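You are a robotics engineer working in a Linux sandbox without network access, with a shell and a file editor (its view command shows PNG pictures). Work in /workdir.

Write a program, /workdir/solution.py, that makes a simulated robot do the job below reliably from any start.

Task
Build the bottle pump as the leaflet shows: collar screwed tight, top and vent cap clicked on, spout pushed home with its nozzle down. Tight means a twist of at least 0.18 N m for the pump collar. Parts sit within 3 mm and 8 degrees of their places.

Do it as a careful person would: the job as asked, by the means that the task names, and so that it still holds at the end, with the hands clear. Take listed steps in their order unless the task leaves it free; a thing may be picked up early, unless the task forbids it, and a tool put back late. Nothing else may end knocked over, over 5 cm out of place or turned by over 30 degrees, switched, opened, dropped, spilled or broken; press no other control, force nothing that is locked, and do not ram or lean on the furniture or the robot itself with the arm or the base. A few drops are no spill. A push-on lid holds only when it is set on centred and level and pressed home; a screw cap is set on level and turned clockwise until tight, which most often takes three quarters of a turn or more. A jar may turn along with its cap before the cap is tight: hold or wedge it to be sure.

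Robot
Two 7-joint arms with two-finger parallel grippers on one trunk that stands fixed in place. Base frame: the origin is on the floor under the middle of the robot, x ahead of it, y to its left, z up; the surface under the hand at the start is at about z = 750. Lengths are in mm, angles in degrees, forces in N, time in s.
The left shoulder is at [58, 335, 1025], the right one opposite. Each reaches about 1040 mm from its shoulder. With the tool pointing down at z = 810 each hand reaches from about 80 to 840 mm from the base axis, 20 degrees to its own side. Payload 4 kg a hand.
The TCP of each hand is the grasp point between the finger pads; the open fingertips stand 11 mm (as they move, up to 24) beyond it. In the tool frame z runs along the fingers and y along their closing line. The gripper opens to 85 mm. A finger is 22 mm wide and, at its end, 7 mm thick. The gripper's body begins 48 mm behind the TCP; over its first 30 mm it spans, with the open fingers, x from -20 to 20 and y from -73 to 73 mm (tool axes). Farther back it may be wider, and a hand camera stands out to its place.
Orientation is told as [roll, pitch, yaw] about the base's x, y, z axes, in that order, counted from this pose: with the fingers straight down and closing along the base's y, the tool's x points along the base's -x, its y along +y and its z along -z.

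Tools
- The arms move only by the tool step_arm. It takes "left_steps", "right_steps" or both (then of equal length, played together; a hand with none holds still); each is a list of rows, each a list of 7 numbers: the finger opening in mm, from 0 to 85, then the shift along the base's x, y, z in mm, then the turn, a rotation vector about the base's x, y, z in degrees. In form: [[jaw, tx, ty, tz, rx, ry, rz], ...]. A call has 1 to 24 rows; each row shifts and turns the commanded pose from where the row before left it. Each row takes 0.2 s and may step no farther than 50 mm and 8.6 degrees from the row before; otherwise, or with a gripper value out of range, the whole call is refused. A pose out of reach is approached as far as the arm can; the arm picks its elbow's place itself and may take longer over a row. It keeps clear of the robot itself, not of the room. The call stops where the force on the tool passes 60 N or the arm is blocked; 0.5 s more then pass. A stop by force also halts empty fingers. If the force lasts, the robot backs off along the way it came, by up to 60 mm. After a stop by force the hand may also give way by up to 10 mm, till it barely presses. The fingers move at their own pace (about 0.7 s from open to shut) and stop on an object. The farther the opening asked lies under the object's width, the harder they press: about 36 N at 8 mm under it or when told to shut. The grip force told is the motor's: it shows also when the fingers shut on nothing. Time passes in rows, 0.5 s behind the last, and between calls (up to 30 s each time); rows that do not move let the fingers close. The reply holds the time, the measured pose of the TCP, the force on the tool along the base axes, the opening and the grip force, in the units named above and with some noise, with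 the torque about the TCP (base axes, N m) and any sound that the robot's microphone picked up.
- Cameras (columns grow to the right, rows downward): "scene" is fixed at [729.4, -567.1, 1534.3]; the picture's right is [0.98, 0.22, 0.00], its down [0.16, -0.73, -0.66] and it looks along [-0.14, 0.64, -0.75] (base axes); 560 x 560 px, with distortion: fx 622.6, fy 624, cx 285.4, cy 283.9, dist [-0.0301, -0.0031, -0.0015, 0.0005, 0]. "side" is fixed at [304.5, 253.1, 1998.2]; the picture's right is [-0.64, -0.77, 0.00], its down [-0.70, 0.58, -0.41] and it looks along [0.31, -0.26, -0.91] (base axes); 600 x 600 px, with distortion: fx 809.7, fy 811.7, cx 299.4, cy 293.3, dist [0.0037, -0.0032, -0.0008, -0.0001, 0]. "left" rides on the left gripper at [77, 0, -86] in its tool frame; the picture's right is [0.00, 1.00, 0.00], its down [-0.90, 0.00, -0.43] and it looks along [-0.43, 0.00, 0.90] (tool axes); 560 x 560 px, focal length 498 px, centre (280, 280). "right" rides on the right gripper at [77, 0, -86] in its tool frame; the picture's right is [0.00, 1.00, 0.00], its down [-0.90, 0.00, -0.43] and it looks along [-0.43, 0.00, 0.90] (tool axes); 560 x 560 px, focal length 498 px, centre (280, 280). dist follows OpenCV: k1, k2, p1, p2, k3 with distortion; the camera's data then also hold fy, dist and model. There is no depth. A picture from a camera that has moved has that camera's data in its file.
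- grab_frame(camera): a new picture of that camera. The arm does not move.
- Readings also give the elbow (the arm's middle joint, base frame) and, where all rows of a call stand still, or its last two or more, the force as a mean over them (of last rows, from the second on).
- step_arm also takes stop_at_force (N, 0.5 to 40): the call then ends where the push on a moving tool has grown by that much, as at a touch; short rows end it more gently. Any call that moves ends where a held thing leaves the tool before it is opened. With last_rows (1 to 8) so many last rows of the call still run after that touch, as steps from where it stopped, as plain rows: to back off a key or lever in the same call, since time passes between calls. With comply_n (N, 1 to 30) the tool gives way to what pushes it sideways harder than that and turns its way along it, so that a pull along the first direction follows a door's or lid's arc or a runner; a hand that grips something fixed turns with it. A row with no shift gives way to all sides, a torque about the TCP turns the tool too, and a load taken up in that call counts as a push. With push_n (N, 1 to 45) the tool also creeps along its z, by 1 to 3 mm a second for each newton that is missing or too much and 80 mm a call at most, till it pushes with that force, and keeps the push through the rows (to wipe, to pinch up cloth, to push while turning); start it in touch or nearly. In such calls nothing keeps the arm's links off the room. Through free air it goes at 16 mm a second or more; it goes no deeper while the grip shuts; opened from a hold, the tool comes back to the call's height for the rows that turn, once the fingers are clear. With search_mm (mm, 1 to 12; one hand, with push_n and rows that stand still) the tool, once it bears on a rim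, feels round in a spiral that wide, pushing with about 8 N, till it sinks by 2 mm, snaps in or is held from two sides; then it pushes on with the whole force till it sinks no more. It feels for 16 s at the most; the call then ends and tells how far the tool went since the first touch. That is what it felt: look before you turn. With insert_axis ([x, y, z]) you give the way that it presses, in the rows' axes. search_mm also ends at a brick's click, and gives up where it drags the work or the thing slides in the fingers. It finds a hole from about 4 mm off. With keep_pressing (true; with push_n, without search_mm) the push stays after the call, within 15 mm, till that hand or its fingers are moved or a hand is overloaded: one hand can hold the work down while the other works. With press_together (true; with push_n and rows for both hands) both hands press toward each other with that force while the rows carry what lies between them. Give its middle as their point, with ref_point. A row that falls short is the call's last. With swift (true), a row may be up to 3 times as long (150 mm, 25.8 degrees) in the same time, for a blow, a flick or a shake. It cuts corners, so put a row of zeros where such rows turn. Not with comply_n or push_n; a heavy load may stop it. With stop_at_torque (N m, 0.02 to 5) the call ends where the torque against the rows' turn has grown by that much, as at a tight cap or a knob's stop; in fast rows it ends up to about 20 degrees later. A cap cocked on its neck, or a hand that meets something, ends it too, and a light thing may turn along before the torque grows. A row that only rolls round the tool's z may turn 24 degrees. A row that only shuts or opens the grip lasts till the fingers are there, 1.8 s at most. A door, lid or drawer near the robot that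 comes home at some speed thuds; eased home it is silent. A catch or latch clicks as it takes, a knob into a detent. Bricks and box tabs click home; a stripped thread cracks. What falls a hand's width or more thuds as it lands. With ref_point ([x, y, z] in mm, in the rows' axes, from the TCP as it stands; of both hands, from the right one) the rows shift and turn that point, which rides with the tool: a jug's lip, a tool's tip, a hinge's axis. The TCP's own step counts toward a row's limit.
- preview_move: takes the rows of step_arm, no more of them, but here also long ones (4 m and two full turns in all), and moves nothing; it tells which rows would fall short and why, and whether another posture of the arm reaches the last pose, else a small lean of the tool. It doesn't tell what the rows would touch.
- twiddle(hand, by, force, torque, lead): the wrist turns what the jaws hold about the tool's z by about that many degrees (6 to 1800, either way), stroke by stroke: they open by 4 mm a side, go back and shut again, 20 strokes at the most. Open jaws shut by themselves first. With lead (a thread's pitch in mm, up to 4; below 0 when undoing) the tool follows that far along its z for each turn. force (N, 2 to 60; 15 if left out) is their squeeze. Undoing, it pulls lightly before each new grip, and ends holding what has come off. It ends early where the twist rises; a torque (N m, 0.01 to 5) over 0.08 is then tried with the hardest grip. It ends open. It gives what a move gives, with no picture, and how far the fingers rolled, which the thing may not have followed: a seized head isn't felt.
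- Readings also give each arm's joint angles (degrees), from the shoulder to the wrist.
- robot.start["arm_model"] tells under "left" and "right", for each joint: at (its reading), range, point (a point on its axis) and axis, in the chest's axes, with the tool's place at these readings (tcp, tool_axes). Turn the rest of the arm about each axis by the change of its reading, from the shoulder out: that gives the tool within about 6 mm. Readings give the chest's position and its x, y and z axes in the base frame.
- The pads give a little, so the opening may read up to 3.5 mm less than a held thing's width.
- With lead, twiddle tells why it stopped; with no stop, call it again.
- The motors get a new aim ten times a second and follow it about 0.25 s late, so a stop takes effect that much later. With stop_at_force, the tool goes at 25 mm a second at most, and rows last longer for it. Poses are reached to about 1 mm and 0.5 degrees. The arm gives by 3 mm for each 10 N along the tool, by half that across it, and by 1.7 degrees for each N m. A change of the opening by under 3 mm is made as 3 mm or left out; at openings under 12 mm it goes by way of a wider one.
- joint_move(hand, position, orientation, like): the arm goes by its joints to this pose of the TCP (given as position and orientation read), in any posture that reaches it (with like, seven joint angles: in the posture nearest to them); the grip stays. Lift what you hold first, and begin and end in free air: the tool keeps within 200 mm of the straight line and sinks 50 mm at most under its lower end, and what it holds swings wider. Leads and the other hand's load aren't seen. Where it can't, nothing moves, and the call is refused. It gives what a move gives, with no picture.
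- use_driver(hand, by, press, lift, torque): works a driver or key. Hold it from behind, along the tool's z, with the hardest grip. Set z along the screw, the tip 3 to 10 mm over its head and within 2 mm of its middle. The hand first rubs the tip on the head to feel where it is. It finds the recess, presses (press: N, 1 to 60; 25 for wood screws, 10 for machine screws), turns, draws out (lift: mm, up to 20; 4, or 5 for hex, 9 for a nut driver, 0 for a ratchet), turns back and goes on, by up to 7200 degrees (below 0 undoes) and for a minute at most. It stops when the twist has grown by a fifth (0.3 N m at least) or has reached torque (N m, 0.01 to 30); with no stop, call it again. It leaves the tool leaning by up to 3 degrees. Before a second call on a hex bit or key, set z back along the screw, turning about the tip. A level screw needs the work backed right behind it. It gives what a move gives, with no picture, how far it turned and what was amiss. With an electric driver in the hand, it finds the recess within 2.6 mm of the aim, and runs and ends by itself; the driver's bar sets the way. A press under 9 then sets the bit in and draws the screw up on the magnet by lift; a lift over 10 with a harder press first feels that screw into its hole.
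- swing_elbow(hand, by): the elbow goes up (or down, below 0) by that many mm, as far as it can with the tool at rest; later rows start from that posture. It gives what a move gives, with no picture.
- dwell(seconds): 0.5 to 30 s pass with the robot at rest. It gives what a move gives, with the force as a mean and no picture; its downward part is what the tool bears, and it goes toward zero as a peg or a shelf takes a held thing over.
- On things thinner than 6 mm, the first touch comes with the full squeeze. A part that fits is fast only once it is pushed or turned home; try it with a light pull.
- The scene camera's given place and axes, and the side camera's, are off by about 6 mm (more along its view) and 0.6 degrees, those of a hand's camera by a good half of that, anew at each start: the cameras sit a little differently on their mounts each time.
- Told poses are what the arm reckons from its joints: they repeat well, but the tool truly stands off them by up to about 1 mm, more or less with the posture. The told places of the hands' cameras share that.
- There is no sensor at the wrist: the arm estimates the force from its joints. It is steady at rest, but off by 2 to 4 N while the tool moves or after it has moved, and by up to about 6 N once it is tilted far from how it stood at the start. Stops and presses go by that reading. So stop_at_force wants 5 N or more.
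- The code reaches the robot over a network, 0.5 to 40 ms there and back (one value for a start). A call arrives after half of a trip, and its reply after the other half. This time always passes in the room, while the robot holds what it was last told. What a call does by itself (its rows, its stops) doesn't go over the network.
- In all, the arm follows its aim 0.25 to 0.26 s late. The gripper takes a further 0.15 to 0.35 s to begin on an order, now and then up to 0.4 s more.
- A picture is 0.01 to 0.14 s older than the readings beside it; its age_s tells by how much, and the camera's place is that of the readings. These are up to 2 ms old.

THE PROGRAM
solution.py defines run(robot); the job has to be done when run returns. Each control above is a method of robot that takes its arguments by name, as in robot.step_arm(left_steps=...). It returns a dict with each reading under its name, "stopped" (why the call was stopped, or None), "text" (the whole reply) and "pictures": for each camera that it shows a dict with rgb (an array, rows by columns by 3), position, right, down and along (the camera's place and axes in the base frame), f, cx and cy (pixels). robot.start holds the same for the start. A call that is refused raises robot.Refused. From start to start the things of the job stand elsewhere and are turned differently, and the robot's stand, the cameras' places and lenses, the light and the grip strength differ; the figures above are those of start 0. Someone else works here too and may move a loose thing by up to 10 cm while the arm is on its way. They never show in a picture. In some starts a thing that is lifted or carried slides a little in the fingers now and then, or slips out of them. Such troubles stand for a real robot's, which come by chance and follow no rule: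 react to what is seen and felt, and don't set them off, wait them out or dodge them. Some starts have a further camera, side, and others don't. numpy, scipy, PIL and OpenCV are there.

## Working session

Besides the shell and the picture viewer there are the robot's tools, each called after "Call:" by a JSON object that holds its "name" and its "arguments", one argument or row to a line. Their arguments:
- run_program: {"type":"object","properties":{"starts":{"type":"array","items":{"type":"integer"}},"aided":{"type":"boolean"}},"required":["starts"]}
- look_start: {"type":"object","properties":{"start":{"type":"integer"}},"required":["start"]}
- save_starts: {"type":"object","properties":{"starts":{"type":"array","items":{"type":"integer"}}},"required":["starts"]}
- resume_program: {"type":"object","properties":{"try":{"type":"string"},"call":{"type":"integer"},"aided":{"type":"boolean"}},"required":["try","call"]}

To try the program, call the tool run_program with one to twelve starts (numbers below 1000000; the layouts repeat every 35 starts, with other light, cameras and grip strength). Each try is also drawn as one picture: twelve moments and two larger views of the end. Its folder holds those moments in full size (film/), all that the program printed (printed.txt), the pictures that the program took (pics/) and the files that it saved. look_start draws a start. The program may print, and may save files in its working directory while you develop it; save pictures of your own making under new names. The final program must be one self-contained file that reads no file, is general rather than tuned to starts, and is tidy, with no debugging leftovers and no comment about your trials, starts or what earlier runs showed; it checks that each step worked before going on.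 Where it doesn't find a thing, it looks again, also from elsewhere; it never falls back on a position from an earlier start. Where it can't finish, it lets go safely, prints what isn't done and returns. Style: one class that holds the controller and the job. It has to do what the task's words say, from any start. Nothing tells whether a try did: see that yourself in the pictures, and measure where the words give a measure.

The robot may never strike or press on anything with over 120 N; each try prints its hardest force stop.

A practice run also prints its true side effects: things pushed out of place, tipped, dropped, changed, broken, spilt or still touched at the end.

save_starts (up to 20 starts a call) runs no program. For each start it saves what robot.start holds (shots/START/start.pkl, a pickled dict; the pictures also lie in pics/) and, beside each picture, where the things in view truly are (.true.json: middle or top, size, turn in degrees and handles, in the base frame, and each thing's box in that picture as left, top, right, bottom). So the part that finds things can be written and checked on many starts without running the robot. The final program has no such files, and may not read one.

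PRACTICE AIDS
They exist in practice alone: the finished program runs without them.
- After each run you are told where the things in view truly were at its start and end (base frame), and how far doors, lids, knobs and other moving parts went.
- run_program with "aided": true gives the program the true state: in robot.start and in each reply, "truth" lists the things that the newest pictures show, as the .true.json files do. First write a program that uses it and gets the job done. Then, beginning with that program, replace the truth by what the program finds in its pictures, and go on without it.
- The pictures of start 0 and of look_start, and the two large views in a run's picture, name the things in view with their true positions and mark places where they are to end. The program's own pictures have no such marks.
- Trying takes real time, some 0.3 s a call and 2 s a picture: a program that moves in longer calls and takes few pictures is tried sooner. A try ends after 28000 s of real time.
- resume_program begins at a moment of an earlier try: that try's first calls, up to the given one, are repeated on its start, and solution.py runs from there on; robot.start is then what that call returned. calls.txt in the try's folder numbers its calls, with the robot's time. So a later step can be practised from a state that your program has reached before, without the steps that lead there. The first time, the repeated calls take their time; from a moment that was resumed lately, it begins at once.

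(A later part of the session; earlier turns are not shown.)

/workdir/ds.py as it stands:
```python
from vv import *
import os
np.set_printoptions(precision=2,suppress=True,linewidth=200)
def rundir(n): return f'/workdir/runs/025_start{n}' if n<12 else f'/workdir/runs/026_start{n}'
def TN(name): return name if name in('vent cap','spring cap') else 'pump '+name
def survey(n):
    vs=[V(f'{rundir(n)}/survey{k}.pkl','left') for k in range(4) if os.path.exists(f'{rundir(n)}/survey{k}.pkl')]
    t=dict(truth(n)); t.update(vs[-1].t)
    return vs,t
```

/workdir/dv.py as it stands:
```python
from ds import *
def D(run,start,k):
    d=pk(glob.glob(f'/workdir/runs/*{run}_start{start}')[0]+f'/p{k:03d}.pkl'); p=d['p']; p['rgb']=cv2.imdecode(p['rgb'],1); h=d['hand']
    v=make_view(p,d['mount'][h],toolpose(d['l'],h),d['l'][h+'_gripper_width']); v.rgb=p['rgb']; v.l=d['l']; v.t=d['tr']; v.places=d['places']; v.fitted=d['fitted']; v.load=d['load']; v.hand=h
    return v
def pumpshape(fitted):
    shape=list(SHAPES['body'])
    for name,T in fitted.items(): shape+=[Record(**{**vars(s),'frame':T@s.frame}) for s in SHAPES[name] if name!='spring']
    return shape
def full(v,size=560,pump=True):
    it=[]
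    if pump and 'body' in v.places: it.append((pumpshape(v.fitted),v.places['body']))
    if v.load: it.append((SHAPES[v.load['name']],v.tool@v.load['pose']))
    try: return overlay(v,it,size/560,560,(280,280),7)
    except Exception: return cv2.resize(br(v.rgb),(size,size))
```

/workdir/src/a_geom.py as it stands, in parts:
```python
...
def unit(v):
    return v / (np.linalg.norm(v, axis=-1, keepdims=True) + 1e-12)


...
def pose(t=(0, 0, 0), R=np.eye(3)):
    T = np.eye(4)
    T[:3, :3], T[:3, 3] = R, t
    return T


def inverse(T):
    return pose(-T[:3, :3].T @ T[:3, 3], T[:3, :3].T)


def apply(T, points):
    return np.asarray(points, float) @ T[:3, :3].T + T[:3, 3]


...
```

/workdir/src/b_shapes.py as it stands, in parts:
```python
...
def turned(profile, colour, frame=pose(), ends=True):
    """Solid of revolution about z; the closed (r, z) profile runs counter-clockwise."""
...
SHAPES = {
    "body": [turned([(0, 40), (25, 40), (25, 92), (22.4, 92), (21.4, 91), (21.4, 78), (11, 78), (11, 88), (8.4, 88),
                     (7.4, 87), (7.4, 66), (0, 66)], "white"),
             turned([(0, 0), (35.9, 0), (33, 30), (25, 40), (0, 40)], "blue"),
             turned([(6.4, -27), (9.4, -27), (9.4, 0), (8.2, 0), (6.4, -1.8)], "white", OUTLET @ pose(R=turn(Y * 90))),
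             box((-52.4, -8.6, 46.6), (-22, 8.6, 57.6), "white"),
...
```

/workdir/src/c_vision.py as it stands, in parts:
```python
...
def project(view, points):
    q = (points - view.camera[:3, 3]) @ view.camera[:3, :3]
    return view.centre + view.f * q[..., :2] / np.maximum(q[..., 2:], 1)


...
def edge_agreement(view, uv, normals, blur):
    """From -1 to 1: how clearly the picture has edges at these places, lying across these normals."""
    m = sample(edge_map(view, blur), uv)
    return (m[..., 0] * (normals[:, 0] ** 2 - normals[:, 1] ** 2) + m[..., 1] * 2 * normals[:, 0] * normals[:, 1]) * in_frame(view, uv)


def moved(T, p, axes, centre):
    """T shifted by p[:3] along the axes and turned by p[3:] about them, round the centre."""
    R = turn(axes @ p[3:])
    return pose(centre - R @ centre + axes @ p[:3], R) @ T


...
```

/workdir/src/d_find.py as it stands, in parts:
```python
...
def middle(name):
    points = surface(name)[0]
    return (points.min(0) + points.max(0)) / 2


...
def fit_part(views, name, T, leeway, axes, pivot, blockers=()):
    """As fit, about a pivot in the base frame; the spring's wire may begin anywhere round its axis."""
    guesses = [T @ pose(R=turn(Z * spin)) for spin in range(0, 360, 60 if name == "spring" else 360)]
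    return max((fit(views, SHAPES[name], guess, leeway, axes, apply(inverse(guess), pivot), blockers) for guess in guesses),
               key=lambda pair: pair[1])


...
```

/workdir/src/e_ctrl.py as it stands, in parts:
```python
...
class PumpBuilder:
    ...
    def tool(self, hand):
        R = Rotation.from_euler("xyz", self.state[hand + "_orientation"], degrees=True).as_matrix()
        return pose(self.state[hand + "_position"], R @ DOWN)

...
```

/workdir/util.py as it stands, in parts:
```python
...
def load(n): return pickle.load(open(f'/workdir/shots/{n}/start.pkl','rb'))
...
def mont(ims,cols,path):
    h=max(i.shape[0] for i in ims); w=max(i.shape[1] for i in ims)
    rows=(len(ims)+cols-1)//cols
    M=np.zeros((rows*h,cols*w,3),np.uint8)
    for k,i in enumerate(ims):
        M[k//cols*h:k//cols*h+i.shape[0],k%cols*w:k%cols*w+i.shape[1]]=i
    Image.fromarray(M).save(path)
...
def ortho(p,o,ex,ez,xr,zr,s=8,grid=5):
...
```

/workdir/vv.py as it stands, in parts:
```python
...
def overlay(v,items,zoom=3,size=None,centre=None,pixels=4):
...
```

Call:
{"name": "run_program", "arguments": {
  "starts": [3,6,7,8,9,10],
  "aided": true
}}

```text
start 3: the program ran to its end; ended at 756 s after 546 calls; force stops 0; side effects: none; picture: runs/033_start3/film.png
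truly, at the start (base frame, mm): pump body middle [551.0, 54.0, 801.0], turned -166.0 degrees; pump valve middle [454.0, 202.0, 766.0], turned -110.0 degrees; pump spring middle [644.0, 43.0, 775.0], turned 157.0 degrees; spring cap middle [731.0, 90.0, 758.0], turned -44.0 degrees; pump bellows middle [658.0, -40.0, 784.0], turned -90.0 degrees; pump spout middle [689.0, 169.0, 768.0], turned 172.0 degrees; vent cap middle [459.0, -25.0, 759.0], turned -69.0 degrees; pump collar middle [634.0, -124.0, 764.0], turned 87.0 degrees; pump top middle [507.0, -105.0, 767.0], turned -87.0 degrees; pump kit tray middle [588.0, 60.0, 773.0], turned -90.0 degrees
truly, at the end (base frame, mm): pump body middle [372.0, 0.0, 796.0], turned 81.0 degrees; pump valve middle [373.0, 1.0, 844.0], turned -145.0 degrees; pump spring middle [372.0, 1.0, 848.0], turned 135.0 degrees; spring cap middle [372.0, 2.0, 870.0], turned -81.0 degrees; pump bellows middle [372.0, 2.0, 863.0], turned -77.0 degrees; pump spout middle [685.0, 172.0, 768.0], turned 172.0 degrees; vent cap middle [366.0, -42.0, 817.0], turned 13.0 degrees; pump collar middle [373.0, 2.0, 840.0], turned 64.0 degrees; pump top middle [372.0, 2.0, 896.0], turned -90.0 degrees
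[495 p55 673s] TROUBLE there is no place to set the spout down
[495 p55 673s] TROUBLE there is no place to set the spout down
[518 p57 708s] TROUBLE there is no place to set the spout down
[518 p57 708s] TROUBLE there is no place to set the spout down
[540 p59 744s] TROUBLE there is no place to set the spout down
[540 p59 744s] TROUBLE there is no place to set the spout down
Stopped because there is no place to set the spout down. Not done: push the spout home, nozzle down.
calls 546 pics 59 real 691 cpu 142

start 6: the program ran to its end; ended at 743 s after 559 calls; force stops 0; side effects: none; picture: runs/033_start6/film.png
truly, at the start (base frame, mm): pump body middle [544.0, -17.0, 801.0], turned -166.0 degrees; pump valve middle [662.0, 275.0, 771.0], turned 56.0 degrees; pump spring middle [676.0, 213.0, 775.0], turned -157.0 degrees; spring cap middle [607.0, 210.0, 763.0], turned -72.0 degrees; pump bellows middle [598.0, -103.0, 784.0], turned -88.0 degrees; pump spout middle [659.0, 89.0, 769.0], turned -50.0 degrees; vent cap middle [521.0, 55.0, 764.0], turned 69.0 degrees; pump collar middle [658.0, -182.0, 764.0], turned 21.0 degrees; pump top middle [552.0, -181.0, 767.0], turned -46.0 degrees; pump kit tray middle [579.0, 29.0, 773.0], turned -90.0 degrees
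truly, at the end (base frame, mm): pump body middle [368.0, -2.0, 796.0], turned 83.0 degrees; pump valve middle [368.0, -1.0, 844.0], turned 7.0 degrees; pump spring middle [368.0, -1.0, 848.0], turned 173.0 degrees; spring cap middle [367.0, -1.0, 870.0], turned -107.0 degrees; pump bellows middle [368.0, -1.0, 863.0], turned -94.0 degrees; pump spout middle [378.0, 78.0, 794.0], turned 83.0 degrees; vent cap middle [363.0, -44.0, 817.0], turned -177.0 degrees; pump collar middle [368.0, -1.0, 840.0], turned 42.0 degrees; pump top middle [368.0, -1.0, 896.0], turned -15.0 degrees
The pump is built.
calls 559 pics 58 real 710 cpu 91

start 7: the program ran to its end; ended at 746 s after 551 calls; force stops 0; side effects: none; picture: runs/033_start7/film.png
truly, at the start (base frame, mm): pump body middle [551.0, 71.0, 801.0], turned -95.0 degrees; pump valve middle [567.0, 145.0, 771.0], turned 47.0 degrees; pump spring middle [595.0, 224.0, 775.0], turned -136.0 degrees; spring cap middle [685.0, 62.0, 764.0], turned -132.0 degrees; pump bellows middle [656.0, 1.0, 784.0], turned 80.0 degrees; pump spout middle [636.0, 189.0, 764.0], turned -27.0 degrees; vent cap middle [506.0, 363.0, 759.0], turned 43.0 degrees; pump collar middle [606.0, -78.0, 764.0], turned -38.0 degrees; pump top middle [513.0, -28.0, 767.0], turned 109.0 degrees; pump kit tray middle [581.0, 67.0, 773.0], turned -95.0 degrees
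truly, at the end (base frame, mm): pump body middle [352.0, -4.0, 796.0], turned 85.0 degrees; pump valve middle [352.0, -3.0, 844.0], turned 11.0 degrees; pump spring middle [353.0, -4.0, 848.0], turned 111.0 degrees; spring cap middle [352.0, -4.0, 870.0], turned -106.0 degrees; pump bellows middle [352.0, -3.0, 863.0], turned 63.0 degrees; pump spout middle [359.0, 77.0, 794.0], turned 85.0 degrees; vent cap middle [348.0, -47.0, 817.0], turned 81.0 degrees; pump collar middle [352.0, -3.0, 840.0], turned -67.0 degrees; pump top middle [352.0, -3.0, 896.0], turned 106.0 degrees
The pump is built.
calls 551 pics 58 real 769 cpu 108

start 8: the program ran to its end; ended at 613 s after 582 calls; force stops 0; side effects: none; picture: runs/033_start8/film.png
truly, at the start (base frame, mm): pump body middle [623.0, 117.0, 801.0], turned -71.0 degrees; pump valve middle [659.0, 298.0, 771.0], turned 169.0 degrees; pump spring middle [709.0, 383.0, 775.0], turned -150.0 degrees; spring cap middle [792.0, 194.0, 764.0], turned 137.0 degrees; pump bellows middle [726.0, 178.0, 784.0], turned 110.0 degrees; pump spout middle [809.0, 287.0, 761.0], turned -64.0 degrees; vent cap middle [660.0, 248.0, 764.0], turned 177.0 degrees; pump collar middle [770.0, -47.0, 764.0], turned 127.0 degrees; pump top middle [650.0, -40.0, 767.0], turned -94.0 degrees; pump kit tray middle [688.0, 160.0, 773.0], turned -90.0 degrees
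truly, at the end (base frame, mm): pump body middle [430.0, 0.0, 796.0], turned 85.0 degrees; pump valve middle [429.0, 1.0, 844.0], turned 127.0 degrees; pump spring middle [427.0, 281.0, 770.0], turned -45.0 degrees; spring cap middle [792.0, 194.0, 764.0], turned 137.0 degrees; pump bellows middle [726.0, 178.0, 784.0], turned 110.0 degrees; pump spout middle [809.0, 286.0, 761.0], turned -64.0 degrees; vent cap middle [426.0, -43.0, 817.0], turned -86.0 degrees; pump collar middle [770.0, -47.0, 764.0], turned 127.0 degrees; pump top middle [650.0, -40.0, 767.0], turned -94.0 degrees
[236 p37 266s] TROUBLE the fingers missed the spring
[289 p49 319s] TROUBLE the spring does not stay where it is seen
[336 p59 364s] TROUBLE the spring does not stay where it is seen
[488 p83 531s] TROUBLE the spring does not stay upright
[535 p93 570s] TROUBLE the spring does not stay where it is seen
[580 p103 609s] TROUBLE the spring does not stay where it is seen
Stopped because the spring does not stay where it is seen. Not done: put the spring in; put the spring cap on; put the bellows on; put the collar on; screw the collar tight; click the top on; push the spout home, nozzle down.
calls 582 pics 103 real 533 cpu 183

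start 9: the program ran to its end; ended at 885 s after 670 calls; force stops 0; side effects: none; picture: runs/033_start9/film.png
truly, at the start (base frame, mm): pump body middle [617.0, 4.0, 801.0], turned -19.0 degrees; pump valve middle [635.0, 196.0, 771.0], turned -62.0 degrees; pump spring middle [679.0, -95.0, 775.0], turned 17.0 degrees; spring cap middle [836.0, 158.0, 758.0], turned -40.0 degrees; pump bellows middle [736.0, 36.0, 784.0], turned 56.0 degrees; pump spout middle [754.0, 162.0, 781.0], turned -89.0 degrees; vent cap middle [615.0, 93.0, 764.0], turned -126.0 degrees; pump collar middle [710.0, -196.0, 764.0], turned 28.0 degrees; pump top middle [603.0, -138.0, 767.0], turned 52.0 degrees; pump kit tray middle [685.0, 2.0, 773.0], turned -89.0 degrees
truly, at the end (base frame, mm): pump body middle [418.0, -1.0, 796.0], turned 93.0 degrees; pump valve middle [418.0, 1.0, 844.0], turned -74.0 degrees; pump spring middle [419.0, 1.0, 848.0], turned 54.0 degrees; spring cap middle [419.0, 1.0, 870.0], turned -68.0 degrees; pump bellows middle [418.0, 1.0, 863.0], turned -41.0 degrees; pump spout middle [414.0, 80.0, 794.0], turned 93.0 degrees; vent cap middle [421.0, -43.0, 817.0], turned -6.0 degrees; pump collar middle [418.0, 0.0, 840.0], turned 38.0 degrees; pump top middle [418.0, 1.0, 896.0], turned 85.0 degrees
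[264 p36 308s] TROUBLE the bellows has left the fingers
[295 p41 343s] TROUBLE the pump is not where it stood
The pump is built.
calls 670 pics 72 real 844 cpu 126

start 10: the program ran to its end; ended at 465 s after 368 calls; force stops 1, the hardest at 79 N; side effects: pump vent is still touched; picture: runs/033_start10/film.png
truly, at the start (base frame, mm): pump body middle [609.0, 107.0, 801.0], turned -111.0 degrees; pump valve middle [504.0, 183.0, 766.0], turned -15.0 degrees; pump spring middle [790.0, 200.0, 770.0], turned 44.0 degrees; spring cap middle [720.0, 241.0, 763.0], turned 37.0 degrees; pump bellows middle [706.0, -75.0, 784.0], turned -111.0 degrees; pump spout middle [704.0, 137.0, 764.0], turned -87.0 degrees; vent cap middle [503.0, -12.0, 759.0], turned 50.0 degrees; pump collar middle [620.0, -55.0, 764.0], turned 19.0 degrees; pump top middle [727.0, -166.0, 767.0], turned 137.0 degrees; pump kit tray middle [638.0, 60.0, 773.0], turned -90.0 degrees
truly, at the end (base frame, mm): pump body middle [442.0, 110.0, 796.0], turned -89.0 degrees; pump valve middle [504.0, 183.0, 766.0], turned -15.0 degrees; pump spring middle [790.0, 200.0, 770.0], turned 44.0 degrees; spring cap middle [720.0, 241.0, 763.0], turned 37.0 degrees; pump bellows middle [706.0, -75.0, 784.0], turned -111.0 degrees; pump spout middle [704.0, 137.0, 764.0], turned -87.0 degrees; vent cap middle [77.0, 53.0, 149.0], turned -83.0 degrees; pump collar middle [620.0, -55.0, 764.0], turned 19.0 degrees; pump top middle [727.0, -166.0, 767.0], turned 137.0 degrees
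[41 p7 50s] TROUBLE the body has left the fingers
[67 p11 80s] TROUBLE the body has left the fingers
[166 p26 209s] TROUBLE the right hand missed the pump
[171 p27 210s] TROUBLE the pump is not where it stood
[188 p29 228s] TROUBLE there is no way to take hold of the vent cap
[246 p43 320s] TROUBLE the vent cap is nowhere to be seen
[306 p57 389s] TROUBLE the vent cap is nowhere to be seen
[366 p71 460s] TROUBLE the vent cap is nowhere to be seen
Stopped because the vent cap is nowhere to be seen. Not done: click the vent cap on; let go of the pump; turn the body round; put the valve in; put the spring in; put the spring cap on; put the bellows on; put the collar on; screw the collar tight; click the top on; push the spout home, nozzle down.
calls 368 pics 71 real 445 cpu 139
```

```bash
cd /workdir && ./lg 033 10 'stand the body' 'nowhere' | grep -v -e ' flat ' | cut -c1-170 | head -90
```

```text
[23 p5 19s] STEP stand the body between the arms
[24 p5 19s] choose left cost 0.1 gap 11.2 yaw 135 tilt 0
[28 p6 39s] inspect body 0.33 err [-2.3 1.1 3. ] tilt 0/0
[32 p7 42s] inspect body 0.27 err [-2.6 0.9 3.1] tilt 0/0
[32 p7 42s] both body err [-3. 2.1 -0. ] tilt 0/0
[33 p7 42s] choose left cost 0.1 gap 11.2 yaw 135 tilt 0
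[37 p7 49s] grip body 50.00 28.00 short -0.2
[39 p7 50s] choose left cost 0.0 gap 72.4 yaw 151 tilt 0
[41 p7 50s] stop stopped in row 1 (left hand): the held thing left the tool; the commanded pose is now the measured one
[41 p7 50s] TROUBLE the body has left the fingers
[49 p9 56s] search body 0.35 err [-0.7 2.9 2.2] tilt 0/0
[50 p9 56s] choose left cost 0.1 gap 11.2 yaw 135 tilt 0
[54 p10 63s] inspect body 0.35 err [-2. 0.9 2.8] tilt 0/0
[58 p11 68s] inspect body 0.28 err [-2.2 0.8 3. ] tilt 0/0
[58 p11 68s] both body err [-2.7 2. -0. ] tilt 0/0
[59 p11 68s] choose left cost 0.1 gap 11.2 yaw 135 tilt 0
[63 p11 78s] grip body 50.00 28.30 short -0.3
[65 p11 79s] choose left cost 0.0 gap 71.8 yaw 150 tilt 0
[67 p11 80s] stop stopped in row 1 (left hand): the held thing left the tool; the commanded pose is now the measured one
[67 p11 80s] TROUBLE the body has left the fingers
[77 p13 90s] search body 0.35 err [-1.2 2. 2.2] tilt 0/0
[78 p13 90s] choose left cost 0.1 gap 11.5 yaw 135 tilt 0
[82 p14 98s] inspect body 0.35 err [-2.2 0.4 2.9] tilt 0/0
[86 p15 102s] inspect body 0.28 err [-2.4 0. 2.8] tilt 0/0
[86 p15 102s] both body err [-3. 1.4 -0. ] tilt 0/0
[87 p15 102s] choose left cost 0.1 gap 11.5 yaw 135 tilt 0
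[91 p15 112s] grip body 49.60 28.10 short -0.8
[93 p15 113s] choose left cost 0.0 gap 71.3 yaw 148 tilt 0
[96 p15 119s] laid body -0.40 ([750.0, 842.0], -95.0)
[98 p15 121s] STEP set up the left camera
[114 p19 136s] mount body 0.79 [-1.2 -1.4 1.8] [0.17 0.34 -0.07] err [-1.7 0.2 0.2] tilt 0/0
[114 p19 136s] STEP set up the right camera
[132 p23 161s] mount body 0.79 [-2.6 0.2 -1.6] [-0.11 -0.39 -0.37] err [-0.5 0.1 0.2] tilt 0/0
[132 p23 161s] STEP click the vent cap on
[135 p23 170s] choose left cost 2.1 gap 3.4 yaw 180 tilt 1
[139 p24 174s] inspect vent cap 0.68 err [-1.3 0.5 -0.3] tilt 1/0
[143 p25 176s] inspect vent cap 0.61 err [-1.5 0.4 -0.3] tilt 0/0
[143 p25 176s] both vent cap err [-1.1 0.5 0.2] tilt 0/0
[144 p25 176s] choose left cost 2.5 gap 3.0 yaw 180 tilt 0
[152 p25 186s] grip vent cap 16.00 19.40 short -0.1
[154 p25 187s] choose left cost 0.4 gap 3.4 yaw 87 tilt 0
[158 p26 192s] load vent cap 0.86 [0.6 0.8 0.1] err [-0.5 0.1 -0.1] tilt 1/0
[158 p26 192s] pump body 0.79 err [-1.5 -0. 0.2] tilt 0/0
[160 p26 197s] MOVED pump body [11. 49. 0.] to [424. 47. 796.] tilt 0 yaw -95.00 -94.00
[161 p26 200s] MOVED pump body [11. 46. 0.] to [435. 93. 796.] tilt 0 yaw -94.00 -94.00
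[162 p26 202s] steady 0.00 [-46.9, 91.0, -63.4, 126.1, 3.1, 2.3, 104.7]
[166 p26 209s] TROUBLE the right hand missed the pump
[167 p26 209s] choose left cost 0.4 gap 3.3 yaw 87 tilt 1
[171 p27 210s] load vent cap 0.85 [-0.2 0.5 -0. ] err [-1. 0.9 -0.3] tilt 0/1
[171 p27 210s] pump body 0.12 err [-27.4 -96.1 0.2] tilt 0/0
[171 p27 210s] TROUBLE the pump is not where it stood
[172 p27 210s] choose left cost 2.4 gap 3.0 yaw 180 tilt 1
[174 p27 214s] MOVED pump body [6. 17. 0.] to [441. 110. 796.] tilt 0 yaw -94.00 -90.00
[174 p27 214s] stop stopped in row 8 (left hand): the force on the tool passed its limit at 79 N (the readings are from after the 
[176 p27 216s] laid vent cap 87.90 ([838.0, 857.0], -17.0)
[178 p27 218s] MOVED vent cap [-95. -21. -416.] to [77. 53. 149.] tilt 180 yaw -25.00 -83.00
[178 p27 218s] heard thud
[188 p29 228s] search body 0.37 err [-1.2 0. 0.3] tilt 0/0
[188 p29 228s] TROUBLE there is no way to take hold of the vent cap
[196 p31 265s] search vent cap 0.01 err [172. -1.7 623. ] tilt 88/180
[208 p34 277s] search vent cap 0.00 err [740.5 128. 609.3] tilt 1/180
[220 p37 290s] search vent cap 0.01 err [164.5 -36.9 613. ] tilt 6/180
[234 p40 307s] search vent cap 0.00 err [825.5 -185.5 611.9] tilt 100/180
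[246 p43 320s] search vent cap 0.01 err [167.2 -315.8 611.4] tilt 81/180
[246 p43 320s] TROUBLE the vent cap is nowhere to be seen
```

View /workdir/runs/033_start10/film.png

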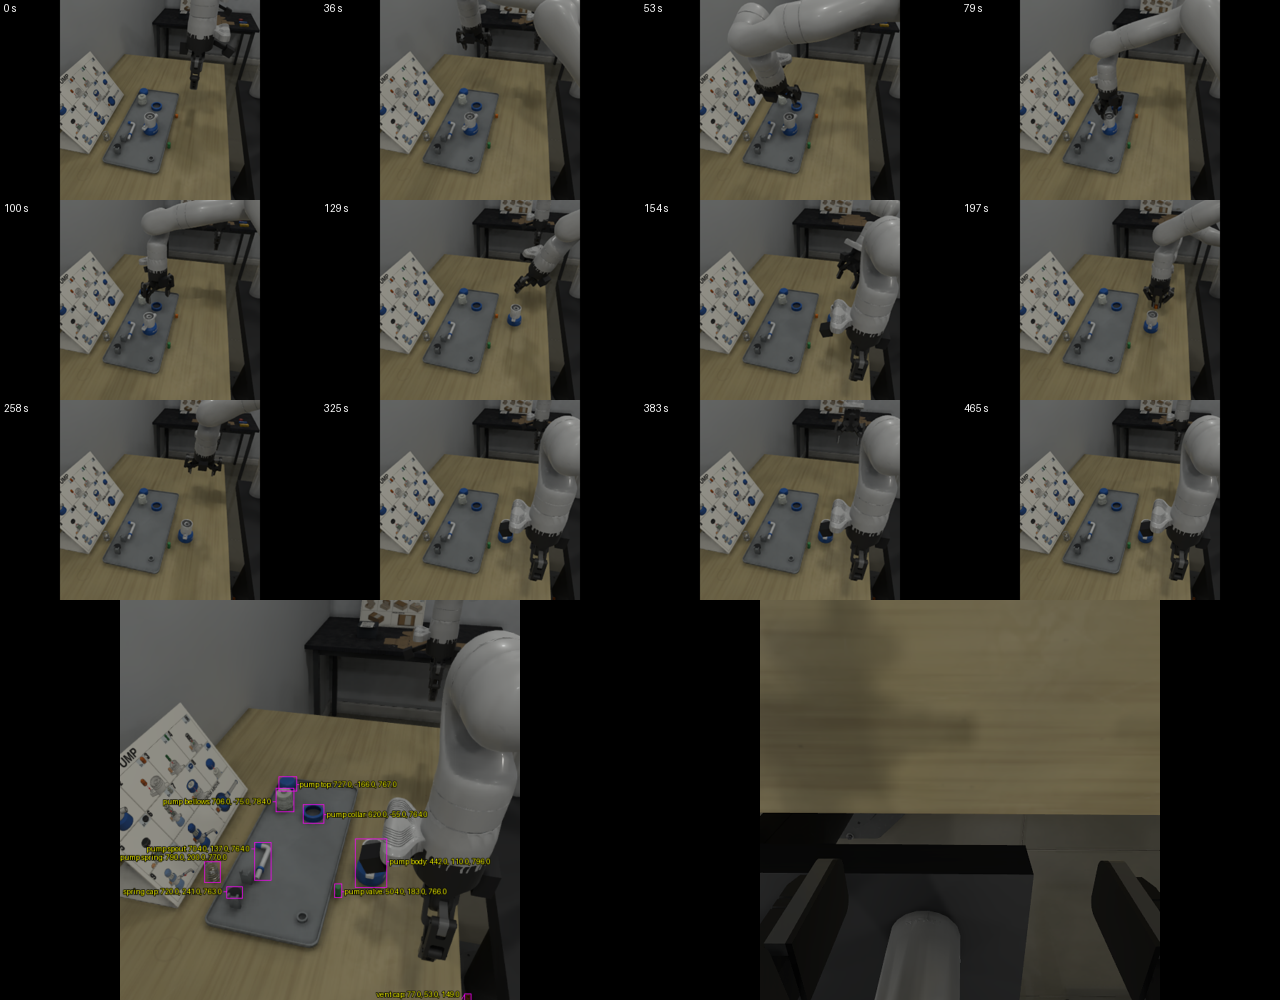

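```bash
cd /workdir && ./lg 033 8 'put the spring in' 'stay upright' | grep -v -e choose | cut -c1-120 | head -70; grep -h MOVED runs/033_start[3679]/log.txt | sed 's/ \+/ /g' | head -20
```

```text
[220 p35 249s] STEP put the spring in
[225 p36 255s] inspect spring 0.30 err [-7.6 3.1 -5. ] tilt 13/0
[229 p37 257s] inspect spring 0.25 err [-5.3 -0.5 -5.6] tilt 8/0
[229 p37 257s] flat spring 0.59 0.63 beyond -36 err [-1.4 -0.2 0. ] tilt 0/0
[229 p37 257s] both spring err [-1.4 -0.2 0. ] tilt 0/0
[232 p37 261s] MOVED pump spring [-30. -39. 0.] to [679. 344. 775.] tilt 0 yaw -150.00 -152.00
[233 p37 263s] MOVED pump spring [-17. -22. 0.] to [662. 322. 775.] tilt 0 yaw -152.00 -152.00
[234 p37 264s] grip spring 20.80 0.10 short -0.2
[236 p37 266s] TROUBLE the fingers missed the spring
[244 p39 273s] search spring 0.32 err [-1.5 -0. -0.7] tilt 1/0
[249 p40 278s] inspect spring 0.29 err [-2.6 -1. -1.6] tilt 4/0
[253 p41 281s] inspect spring 0.25 err [-7. -0.9 -14.7] tilt 123/0
[253 p41 281s] both spring err [-4.7 -0.5 -10.7] tilt 131/0
[258 p42 289s] inspect spring 0.30 err [-4.8 -3.3 -4.2] tilt 10/0
[262 p43 292s] inspect spring 0.24 err [-4.7 -1.1 -14. ] tilt 58/0
[262 p43 292s] both spring err [-2.4 -1.1 -7.2] tilt 51/0
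[267 p44 296s] inspect spring 0.30 err [-2.6 -3.1 -7.4] tilt 51/0
[271 p45 298s] inspect spring 0.24 err [-7.4 -1.4 -15.7] tilt 122/0
[271 p45 298s] both spring err [-5.6 -2. -11.6] tilt 127/0
[276 p46 309s] inspect spring 0.28 err [-3.9 -3.5 -3. ] tilt 11/0
[280 p47 312s] inspect spring 0.21 err [-2.5 -1.3 -8.4] tilt 54/0
[280 p47 312s] both spring err [-3.2 -1.4 -9.6] tilt 48/0
[285 p48 316s] inspect spring 0.29 err [-3.9 -3.4 -2. ] tilt 11/0
[289 p49 319s] inspect spring 0.22 err [-5.6 -2.1 -12.5] tilt 61/0
[289 p49 319s] flat spring 0.52 0.58 beyond -79 err [-1.3 -0.1 0. ] tilt 0/0
[289 p49 319s] both spring err [-1.3 -0.1 0. ] tilt 0/0
[289 p49 319s] TROUBLE the spring does not stay where it is seen
[296 p50 329s] inspect spring 0.29 err [-2.2 -2.2 -10.8] tilt 50/0
[300 p51 332s] inspect spring 0.23 err [-3.8 -0.6 -12.1] tilt 62/0
[300 p51 332s] both spring err [-4.8 -1.1 -7.8] tilt 36/0
[305 p52 339s] inspect spring 0.38 err [-2.4 -4.8 -8.2] tilt 9/0
[309 p53 342s] inspect spring 0.22 err [-1.4 -0.1 -4.4] tilt 2/0
[309 p53 342s] flat spring 0.56 0.58 beyond -92 err [-1. -0.1 0. ] tilt 0/0
[309 p53 342s] both spring err [-1. -0.1 0. ] tilt 0/0
[314 p54 347s] inspect spring 0.29 err [-0.6 -0.9 -3.8] tilt 47/0
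[318 p55 350s] inspect spring 0.26 err [-1.2 -1.3 -4.3] tilt 53/0
[318 p55 350s] both spring err [-2.4 -0.8 -5.1] tilt 47/0
[323 p56 354s] inspect spring 0.25 err [-2.9 -1.9 -6.8] tilt 77/0
[327 p57 356s] inspect spring 0.21 err [-4.6 -0.6 -0.9] tilt 1/0
[327 p57 356s] flat spring 0.54 0.57 beyond -90 err [-1.8 -0.4 -0. ] tilt 0/0
[327 p57 356s] both spring err [-1.8 -0.4 -0. ] tilt 0/0
[332 p58 362s] inspect spring 0.27 err [-1.3 -1.3 -4.5] tilt 49/0
[336 p59 364s] inspect spring 0.25 err [-4.3 -0.7 -8.5] tilt 126/0
[336 p59 364s] both spring err [-3.6 -0.9 -8.5] tilt 134/0
[336 p59 364s] TROUBLE the spring does not stay where it is seen
[341 p60 371s] inspect spring 0.26 err [-2.4 -1.5 -1.4] tilt 5/0
[345 p61 374s] inspect spring 0.24 err [-2.7 -1.1 -8.1] tilt 57/0
[345 p61 374s] both spring err [-2.2 -1. -5.5] tilt 48/0
[350 p62 378s] inspect spring 0.28 err [-4. -3.6 -2.7] tilt 11/0
[354 p63 382s] inspect spring 0.22 err [-2.7 -1.2 -7.7] tilt 57/0
[354 p63 382s] both spring err [-2.4 -1.2 -6.7] tilt 54/0
[359 p63 389s] grip spring 28.10 26.80 short 0.8
[362 p64 391s] load spring 0.52 [0.3 -0.2 -17.5] err [-2.2 -1.3 10.8] tilt 52/0
[367 p64 400s] laid spring 7.60 ([747.0, 800.0], 143.0)
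[374 p65 407s] inspect spring 0.39 err [-1.4 1. -3.4] tilt 90/90
[378 p66 410s] inspect spring 0.40 err [-1.9 0.4 -2.3] tilt 90/90
[378 p66 410s] both spring err [-1.2 0.4 -1.2] tilt 90/90
[383 p67 416s] inspect spring 0.36 err [2. -2.4 -2.4] tilt 91/90
[387 p68 419s] inspect spring 0.34 err [1.8 -3.4 -3.6] tilt 90/90
[387 p68 419s] both spring err [1.3 -2.2 -1.9] tilt 90/90
[392 p68 428s] grip spring 27.50 24.90 short -1.2
[395 p69 430s] load spring 0.64 [-1.4 0.7 -0.6] err [0.6 -1.3 -3.5] tilt 90/90
[399 p69 439s] laid spring -1.40 ([750.0, 790.0], -165.0)
[406 p70 444s] inspect spring 0.31 err [-3.7 2.8 -13.3] tilt 126/0
[410 p71 447s] inspect spring 0.26 err [-4. 1.1 -8.5] tilt 125/0
[410 p71 447s] both spring err [-4. 1.4 -2.7] tilt 135/0
[415 p72 452s] inspect spring 0.37 err [-0.7 5. -2.2] tilt 10/0
[419 p73 455s] inspect spring 0.20 err [-1.5 0.8 -3.2] tilt 2/0
[419 p73 455s] flat spring 0.59 0.60 beyond 139 err [-1.2 0.8 0.2] tilt 0/0
[419 p73 455s] both spring err [-1.2 0.8 0.2] tilt 0/0
[437 p46 600s] MOVED pump top [ 41. -10. 0.] to [ 548. -115. 767.] tilt 0 yaw -87.00 -86.00
[438 p46 601s] MOVED pump top [ 45. -12. 0.] to [ 593. -127. 767.] tilt 0 yaw -86.00 -91.00
[37 p7 51s] MOVED pump body [-3. -5. 0.] to [548. 66. 801.] tilt 0 yaw -95.00 -95.00
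[292 p40 342s] MOVED pump body [-15. -1. 0.] to [416. -2. 796.] tilt 0 yaw 85.00 94.00
```

```bash
cd /workdir && ./lg 033 9 'put the bellows' 'put the collar' | grep -v -e choose | cut -c1-120 | head -50;  ./lg 033 3 'push the spout' | head -12 | cut -c1-120; grep -c 'no route' runs/033_start3/log.txt
```

```text
[246 p34 290s] STEP put the bellows on
[251 p35 294s] inspect bellows 0.39 err [0.3 -1.9 2.5] tilt 0/0
[255 p36 297s] inspect bellows 0.23 err [0.3 -1.7 1.8] tilt 0/0
[255 p36 297s] flat bellows 0.71 0.55 beyond -71 err [0. -1.4 -0.1] tilt 0/0
[255 p36 297s] both bellows err [0. -1.4 -0.1] tilt 0/0
[260 p36 304s] grip bellows 42.10 31.00 short 0.2
[264 p36 308s] stop stopped in row 9 (left hand): the held thing left the tool; the commanded pose is now the measured o
[264 p36 308s] TROUBLE the bellows has left the fingers
[272 p38 314s] search bellows 0.36 err [-0.1 -0.6 -0.1] tilt 0/0
[277 p39 321s] inspect bellows 0.39 err [0.5 -1.4 2. ] tilt 1/0
[281 p40 325s] inspect bellows 0.32 err [0.2 -1.3 1.4] tilt 1/0
[281 p40 325s] flat bellows 0.71 0.59 beyond -91 err [-0.2 -0.8 -0.1] tilt 0/0
[281 p40 325s] both bellows err [-0.2 -0.8 -0.1] tilt 0/0
[288 p40 336s] grip bellows 41.70 24.60 short -0.2
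[292 p40 342s] MOVED pump body [-15. -1. 0.] to [416. -2. 796.] tilt 0 yaw 85.00 94.00
[295 p41 343s] load bellows 0.23 [0. -1.2 -0.1] err [-11.6 14.2 8.8] tilt 2/36
[295 p41 343s] pump body 0.33 err [10.5 -2.9 0.2] tilt 0/0
[295 p41 343s] TROUBLE the pump is not where it stood
[300 p41 352s] laid bellows 10.80 ([743.0, 827.0], 97.0)
[312 p43 363s] search body 0.32 err [-0.8 -0.7 -0.1] tilt 0/0
[317 p44 374s] inspect bellows 0.21 err [-0.4 -1.1 0.1] tilt 98/96
[321 p45 379s] inspect bellows 0.18 err [-0.5 -1.1 -0.8] tilt 94/96
[321 p45 379s] both bellows err [0. -1.2 -0.1] tilt 94/96
[331 p46 393s] inspect bellows 0.37 err [-3. 1. 0.1] tilt 94/96
[335 p47 398s] inspect bellows 0.33 err [-1.9 0.9 -0. ] tilt 95/96
[335 p47 398s] both bellows err [-2.5 0.9 0.1] tilt 94/96
[342 p47 407s] grip bellows 41.30 24.80 short 0.5
[345 p48 409s] load bellows 0.73 [-0.6 0.2 1. ] err [-1.2 1.2 -0.1] tilt 95/95
[349 p48 417s] laid bellows 0.70 ([750.0, 808.0], -16.0)
[358 p49 427s] inspect bellows 0.37 err [0.6 -0.9 1.1] tilt 0/0
[362 p50 432s] inspect bellows 0.29 err [0.8 -1.5 0.5] tilt 1/0
[362 p50 432s] flat bellows 0.62 0.61 beyond 195 err [0.4 -1.2 0. ] tilt 0/0
[362 p50 432s] both bellows err [0.4 -1.2 0. ] tilt 0/0
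[369 p50 443s] grip bellows 42.10 31.10 short -0.6
[375 p51 449s] load bellows 0.57 [-0.3 1.2 0.9] err [-0.9 -1.4 -0.9] tilt 1/0
[375 p51 449s] pump body 0.75 err [-0.6 -1.2 0.2] tilt 0/0
[379 p51 458s] down bellows gap 6.5 [-0.2 -0.3 2. ] ([840.0, 899.0], -40.0)
[384 p52 461s] load bellows 0.58 [0.1 0.2 -0. ] err [-0.8 -1. -0.8] tilt 1/0
[384 p52 461s] pump body 0.77 err [-0.2 -1.6 0.2] tilt 0/0
[391 p52 472s] down bellows gap -0.2 [-0.2 -0.6 1. ] ([834.0, 892.0], -40.0)
[397 p53 476s] pump body 0.78 err [-0.1 -1.1 0.2] tilt 0/0
[397 p53 476s] seat bellows 0.66 0.29 [-0.2 0. 0.8] 0 err [-0.2 -1. 0.8] tilt 0/0
[397 p53 476s] STEP put the collar on
[479 p53 650s] STEP push the spout home, nozzle down
[480 p53 650s] choose left cost 10.1 gap 5.6 yaw 172 tilt 9
[484 p54 659s] inspect spout 0.42 err [0.6 1.8 1.9] tilt 95/97
[488 p55 662s] inspect spout 0.39 err [1. 1.4 2.2] tilt 94/97
[488 p55 662s] both spout err [0.4 1.5 0.7] tilt 94/97
[489 p55 662s] choose left cost 10.1 gap 5.6 yaw 172 tilt 8
[494 p55 672s] grip spout 11.90 30.30 short 0.6
[495 p55 673s] TROUBLE there is no place to set the spout down
[495 p55 673s] TROUBLE there is no place to set the spout down
[497 p55 680s] laid spout 3.90 ([749.0, 788.0], 172.0)
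[502 p55 686s] choose left cost 10.3 gap 3.9 yaw 172 tilt 8
[506 p56 695s] inspect spout 0.39 err [2. 2. 2.7] tilt 94/97
1
```

```bash
cd /workdir && cat > t.py <<'EOF'
from dv import *
ims=[]
for run,st,k in (('033',8,41),('033',8,66),('033',8,69),('032',5,33),('032',4,32)):
    v=D(run,st,k); t=v.t['pump spring']; c=np.array(t['centre']); print(t)
    if t['tilt']<10: G=[pose(c-20*Z)]
    else: 
        R=v.places['spring'][:3,:3] if 'spring' in v.places else (v.tool@v.load['pose'])[:3,:3]; G=[pose(c-20*R[:,2],R)]
    T,s=fit_part([v],'spring',G[0],[.5,.5,.3,.5,.5,1],np.eye(3),c); print(s,(apply(T,middle('spring'))-c).round(1))
    uv=project(v,c); sz=int(62*v.f/np.linalg.norm(c-v.camera[:3,3]))
    o=overlay(v,[(SHAPES['spring'],T)],380/sz,sz,uv,3)
    M=np.array([[380/sz,0,-(uv[0]-sz/2)*380/sz],[0,380/sz,-(uv[1]-sz/2)*380/sz]])
    ims.append(np.vstack([br(cv2.warpAffine(v.rgb,M,o.shape[:2],flags=cv2.INTER_CUBIC)),o]))
mont(ims,5,'v/a.png')
EOF
./py t.py
```

```text
{'name': 'pump spring', 'centre': [662.0, 322.0, 775.0], 'size': [29.0, 29.0, 40.0], 'yaw': -152.0, 'tilt': 0, 'foot_top_z': [755.0, 795.0]}
0.6204367572909748 [-1.5 -0.1  0.2]
{'name': 'pump spring', 'centre': [432.0, 276.0, 764.0], 'size': [29.0, 29.0, 40.0], 'yaw': -150.0, 'tilt': 90, 'foot_top_z': [747.0, 782.0]}
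0.6255554032811348 [-0.6  0.2 -0.2]
{'name': 'pump spring', 'centre': [428.0, 284.0, 779.0], 'size': [29.0, 29.0, 40.0], 'yaw': -150.0, 'tilt': 90, 'foot_top_z': [761.0, 796.0]}
0.5755174876464483 [-0.4 -0.3 -0.4]
{'name': 'pump spring', 'centre': [402.0, 31.0, 904.0], 'size': [29.0, 29.0, 40.0], 'yaw': 45.0, 'tilt': 0, 'foot_top_z': [884.0, 924.0]}
0.6892166066657268 [-1.3 -0.2  0. ]
{'name': 'pump spring', 'centre': [690.0, 177.0, 775.0], 'size': [29.0, 29.0, 40.0], 'yaw': -112.0, 'tilt': 0, 'foot_top_z': [755.0, 795.0]}
0.5712803417234307 [-1.6 -0.4  0. ]
```

View /workdir/v/a.png

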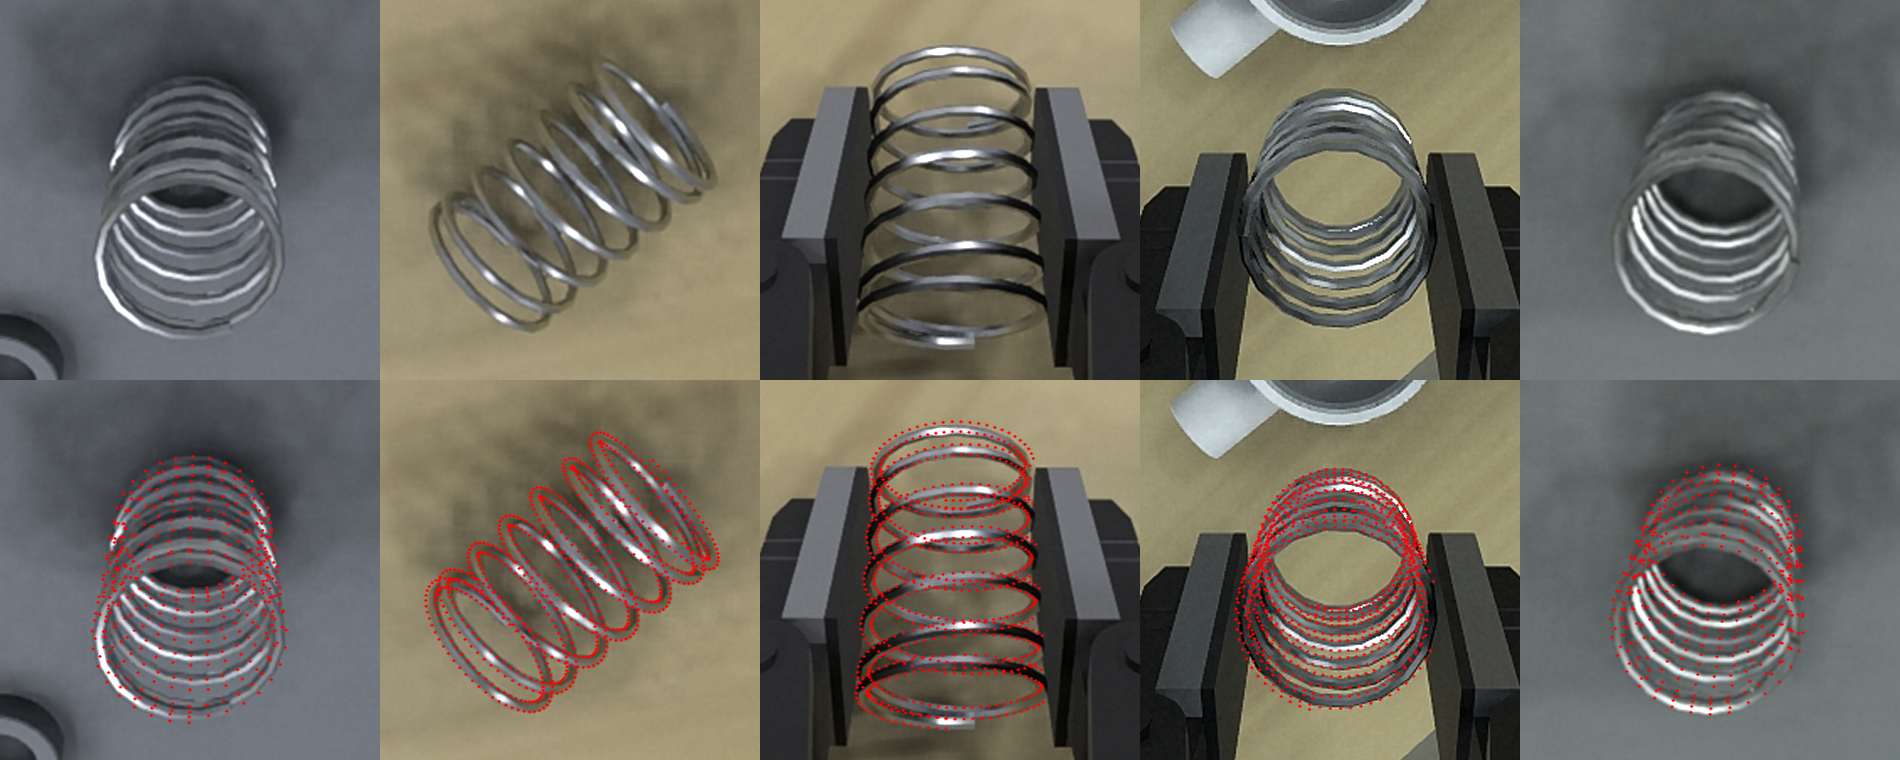

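```bash
cd /workdir && cat > t.py <<'EOF'
from dv import *
from scipy.optimize import minimize
cv2.setNumThreads(1)
data=[]
def mk(q):
    R,w,N,e,z0,z1=q
    s=turned([(12.5, 0), (14.2, 0), (14.2, 40), (12.5, 40)], "wire"); t=np.linspace(0,N,421)
    s.wire=np.c_[R*np.cos(2*np.pi*(t-N/2)),R*np.sin(2*np.pi*(t-N/2)),np.interp(t,[0,e,N-e,N],[z0,z1,40-z1,40-z0])]; s.grid[:]=False
    return s
def edges(s,w,eye):
    m,run=s.wire[::2],unit(np.gradient(s.wire,axis=0))[::2]
    return np.vstack([m+k*unit(np.cross(run,eye-m)) for k in (-w,w)]),np.vstack([run,run])
def score(v,T,s,w,blur):
    P,Tg=edges(s,w,apply(inverse(T),v.camera[:3,3])); W=apply(T,P); uv=project(v,W); n=unit(project(v,apply(T,P+.1*Tg))-uv)[:,::-1]*[1,-1]
    return edge_agreement(v,uv,n,blur).mean()
for run,st,k in (('033',8,65),('033',8,66),('033',8,67),('033',8,68),('033',8,69)):
    v=D(run,st,k); t=v.t['pump spring']; c=np.array(t['centre'])
    R=v.places['spring'][:3,:3] if 'spring' in v.places else (v.tool@v.load['pose'])[:3,:3]
    data.append((v,pose(c-20*R[:,2],R),c))
import sys
for N in map(float,sys.argv[1:]):
  for e in (0.75,1.0):
    q=np.array([13.3,0.9,N,e,0.8,2.4]); SHAPES['spring']=[mk(q)]
    Ts=[fit_part([v],'spring',T,[.7,.7,.7,1.5,1.5,1.5],np.eye(3),c)[0] for v,T,c in data]
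    for it in range(3):
        for i,(v,_,c) in enumerate(data):
            s=mk(q); T=Ts[i]
            r=minimize(lambda p:-score(v,moved(T,p*[1,1,1,2,2,10],T[:3,:3],c),s,q[1],1.0),np.zeros(6),method='Nelder-Mead',options=dict(initial_simplex=np.vstack([np.zeros(6),np.eye(6)*.5]),maxfev=200))
            Ts[i]=moved(T,r.x*[1,1,1,2,2,10],T[:3,:3],c)
        r=minimize(lambda q:-np.mean([score(v,T,mk(q),q[1],1.0) for (v,_,_),T in zip(data,Ts)]),q,method='Nelder-Mead',options=dict(initial_simplex=np.vstack([q,q+np.diag([.2,.1,.1,.15,.4,.5])]),maxfev=200)); q=r.x
    print(N,e,q.round(2),round(r.fun,3),flush=True)
EOF
(./py t.py 6.5 7 > v/a.txt & ./py t.py 7.5 6.75 > v/b.txt; wait); cat v/a.txt v/b.txt
```

```text
6.5 0.75 [13.25  0.73  6.5   0.75  1.08  2.23] -0.475
6.5 1.0 [13.43  0.    6.68  0.93  0.41  2.84] -0.524
7.0 0.75 [13.32  0.    6.92  0.94  0.32  1.98] -0.516
7.0 1.0 [13.2   0.68  7.01  1.01  0.49  2.37] -0.475
7.5 0.75 [13.65  0.    7.5   0.57  1.    2.08] -0.435
7.5 1.0 [13.45 -0.    7.53  1.31  2.69  2.66] -0.517
6.75 0.75 [13.46  0.    6.68  1.12  1.07  4.28] -0.518
6.75 1.0 [13.33  0.72  6.74  0.97  0.41  2.32] -0.479
```

```bash
cd /workdir && cat > t.py <<'EOF'
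from dv import *
ims=[]
for run,st,k in (('033',8,65),('033',8,66),('033',8,68),('033',8,69)):
    v=D(run,st,k); t=v.t['pump spring']; c=np.array(t['centre'])
    R=v.places['spring'][:3,:3] if 'spring' in v.places else (v.tool@v.load['pose'])[:3,:3]
    ax=unit(R[:,2]*[1,1,0]); side=np.cross(Z,ax)
    C=v.camera; p=dict(rgb=v.rgb,position=C[:3,3],right=C[:3,0],down=C[:3,1],along=C[:3,2],f=v.f,cx=v.centre[0],cy=v.centre[1])
    ims.append(ortho(p,c,ax,side,(-28,28),(-20,20),s=14)); print(((C[:3,3]-c)@np.array([ax,side,Z]).T).round())
mont(ims,2,'v/a.png')
EOF
./py t.py
```

```text
[ 33. -81. 202.]
[-50. -54. 146.]
[134.   3. 155.]
[ 53.   0. 115.]
```

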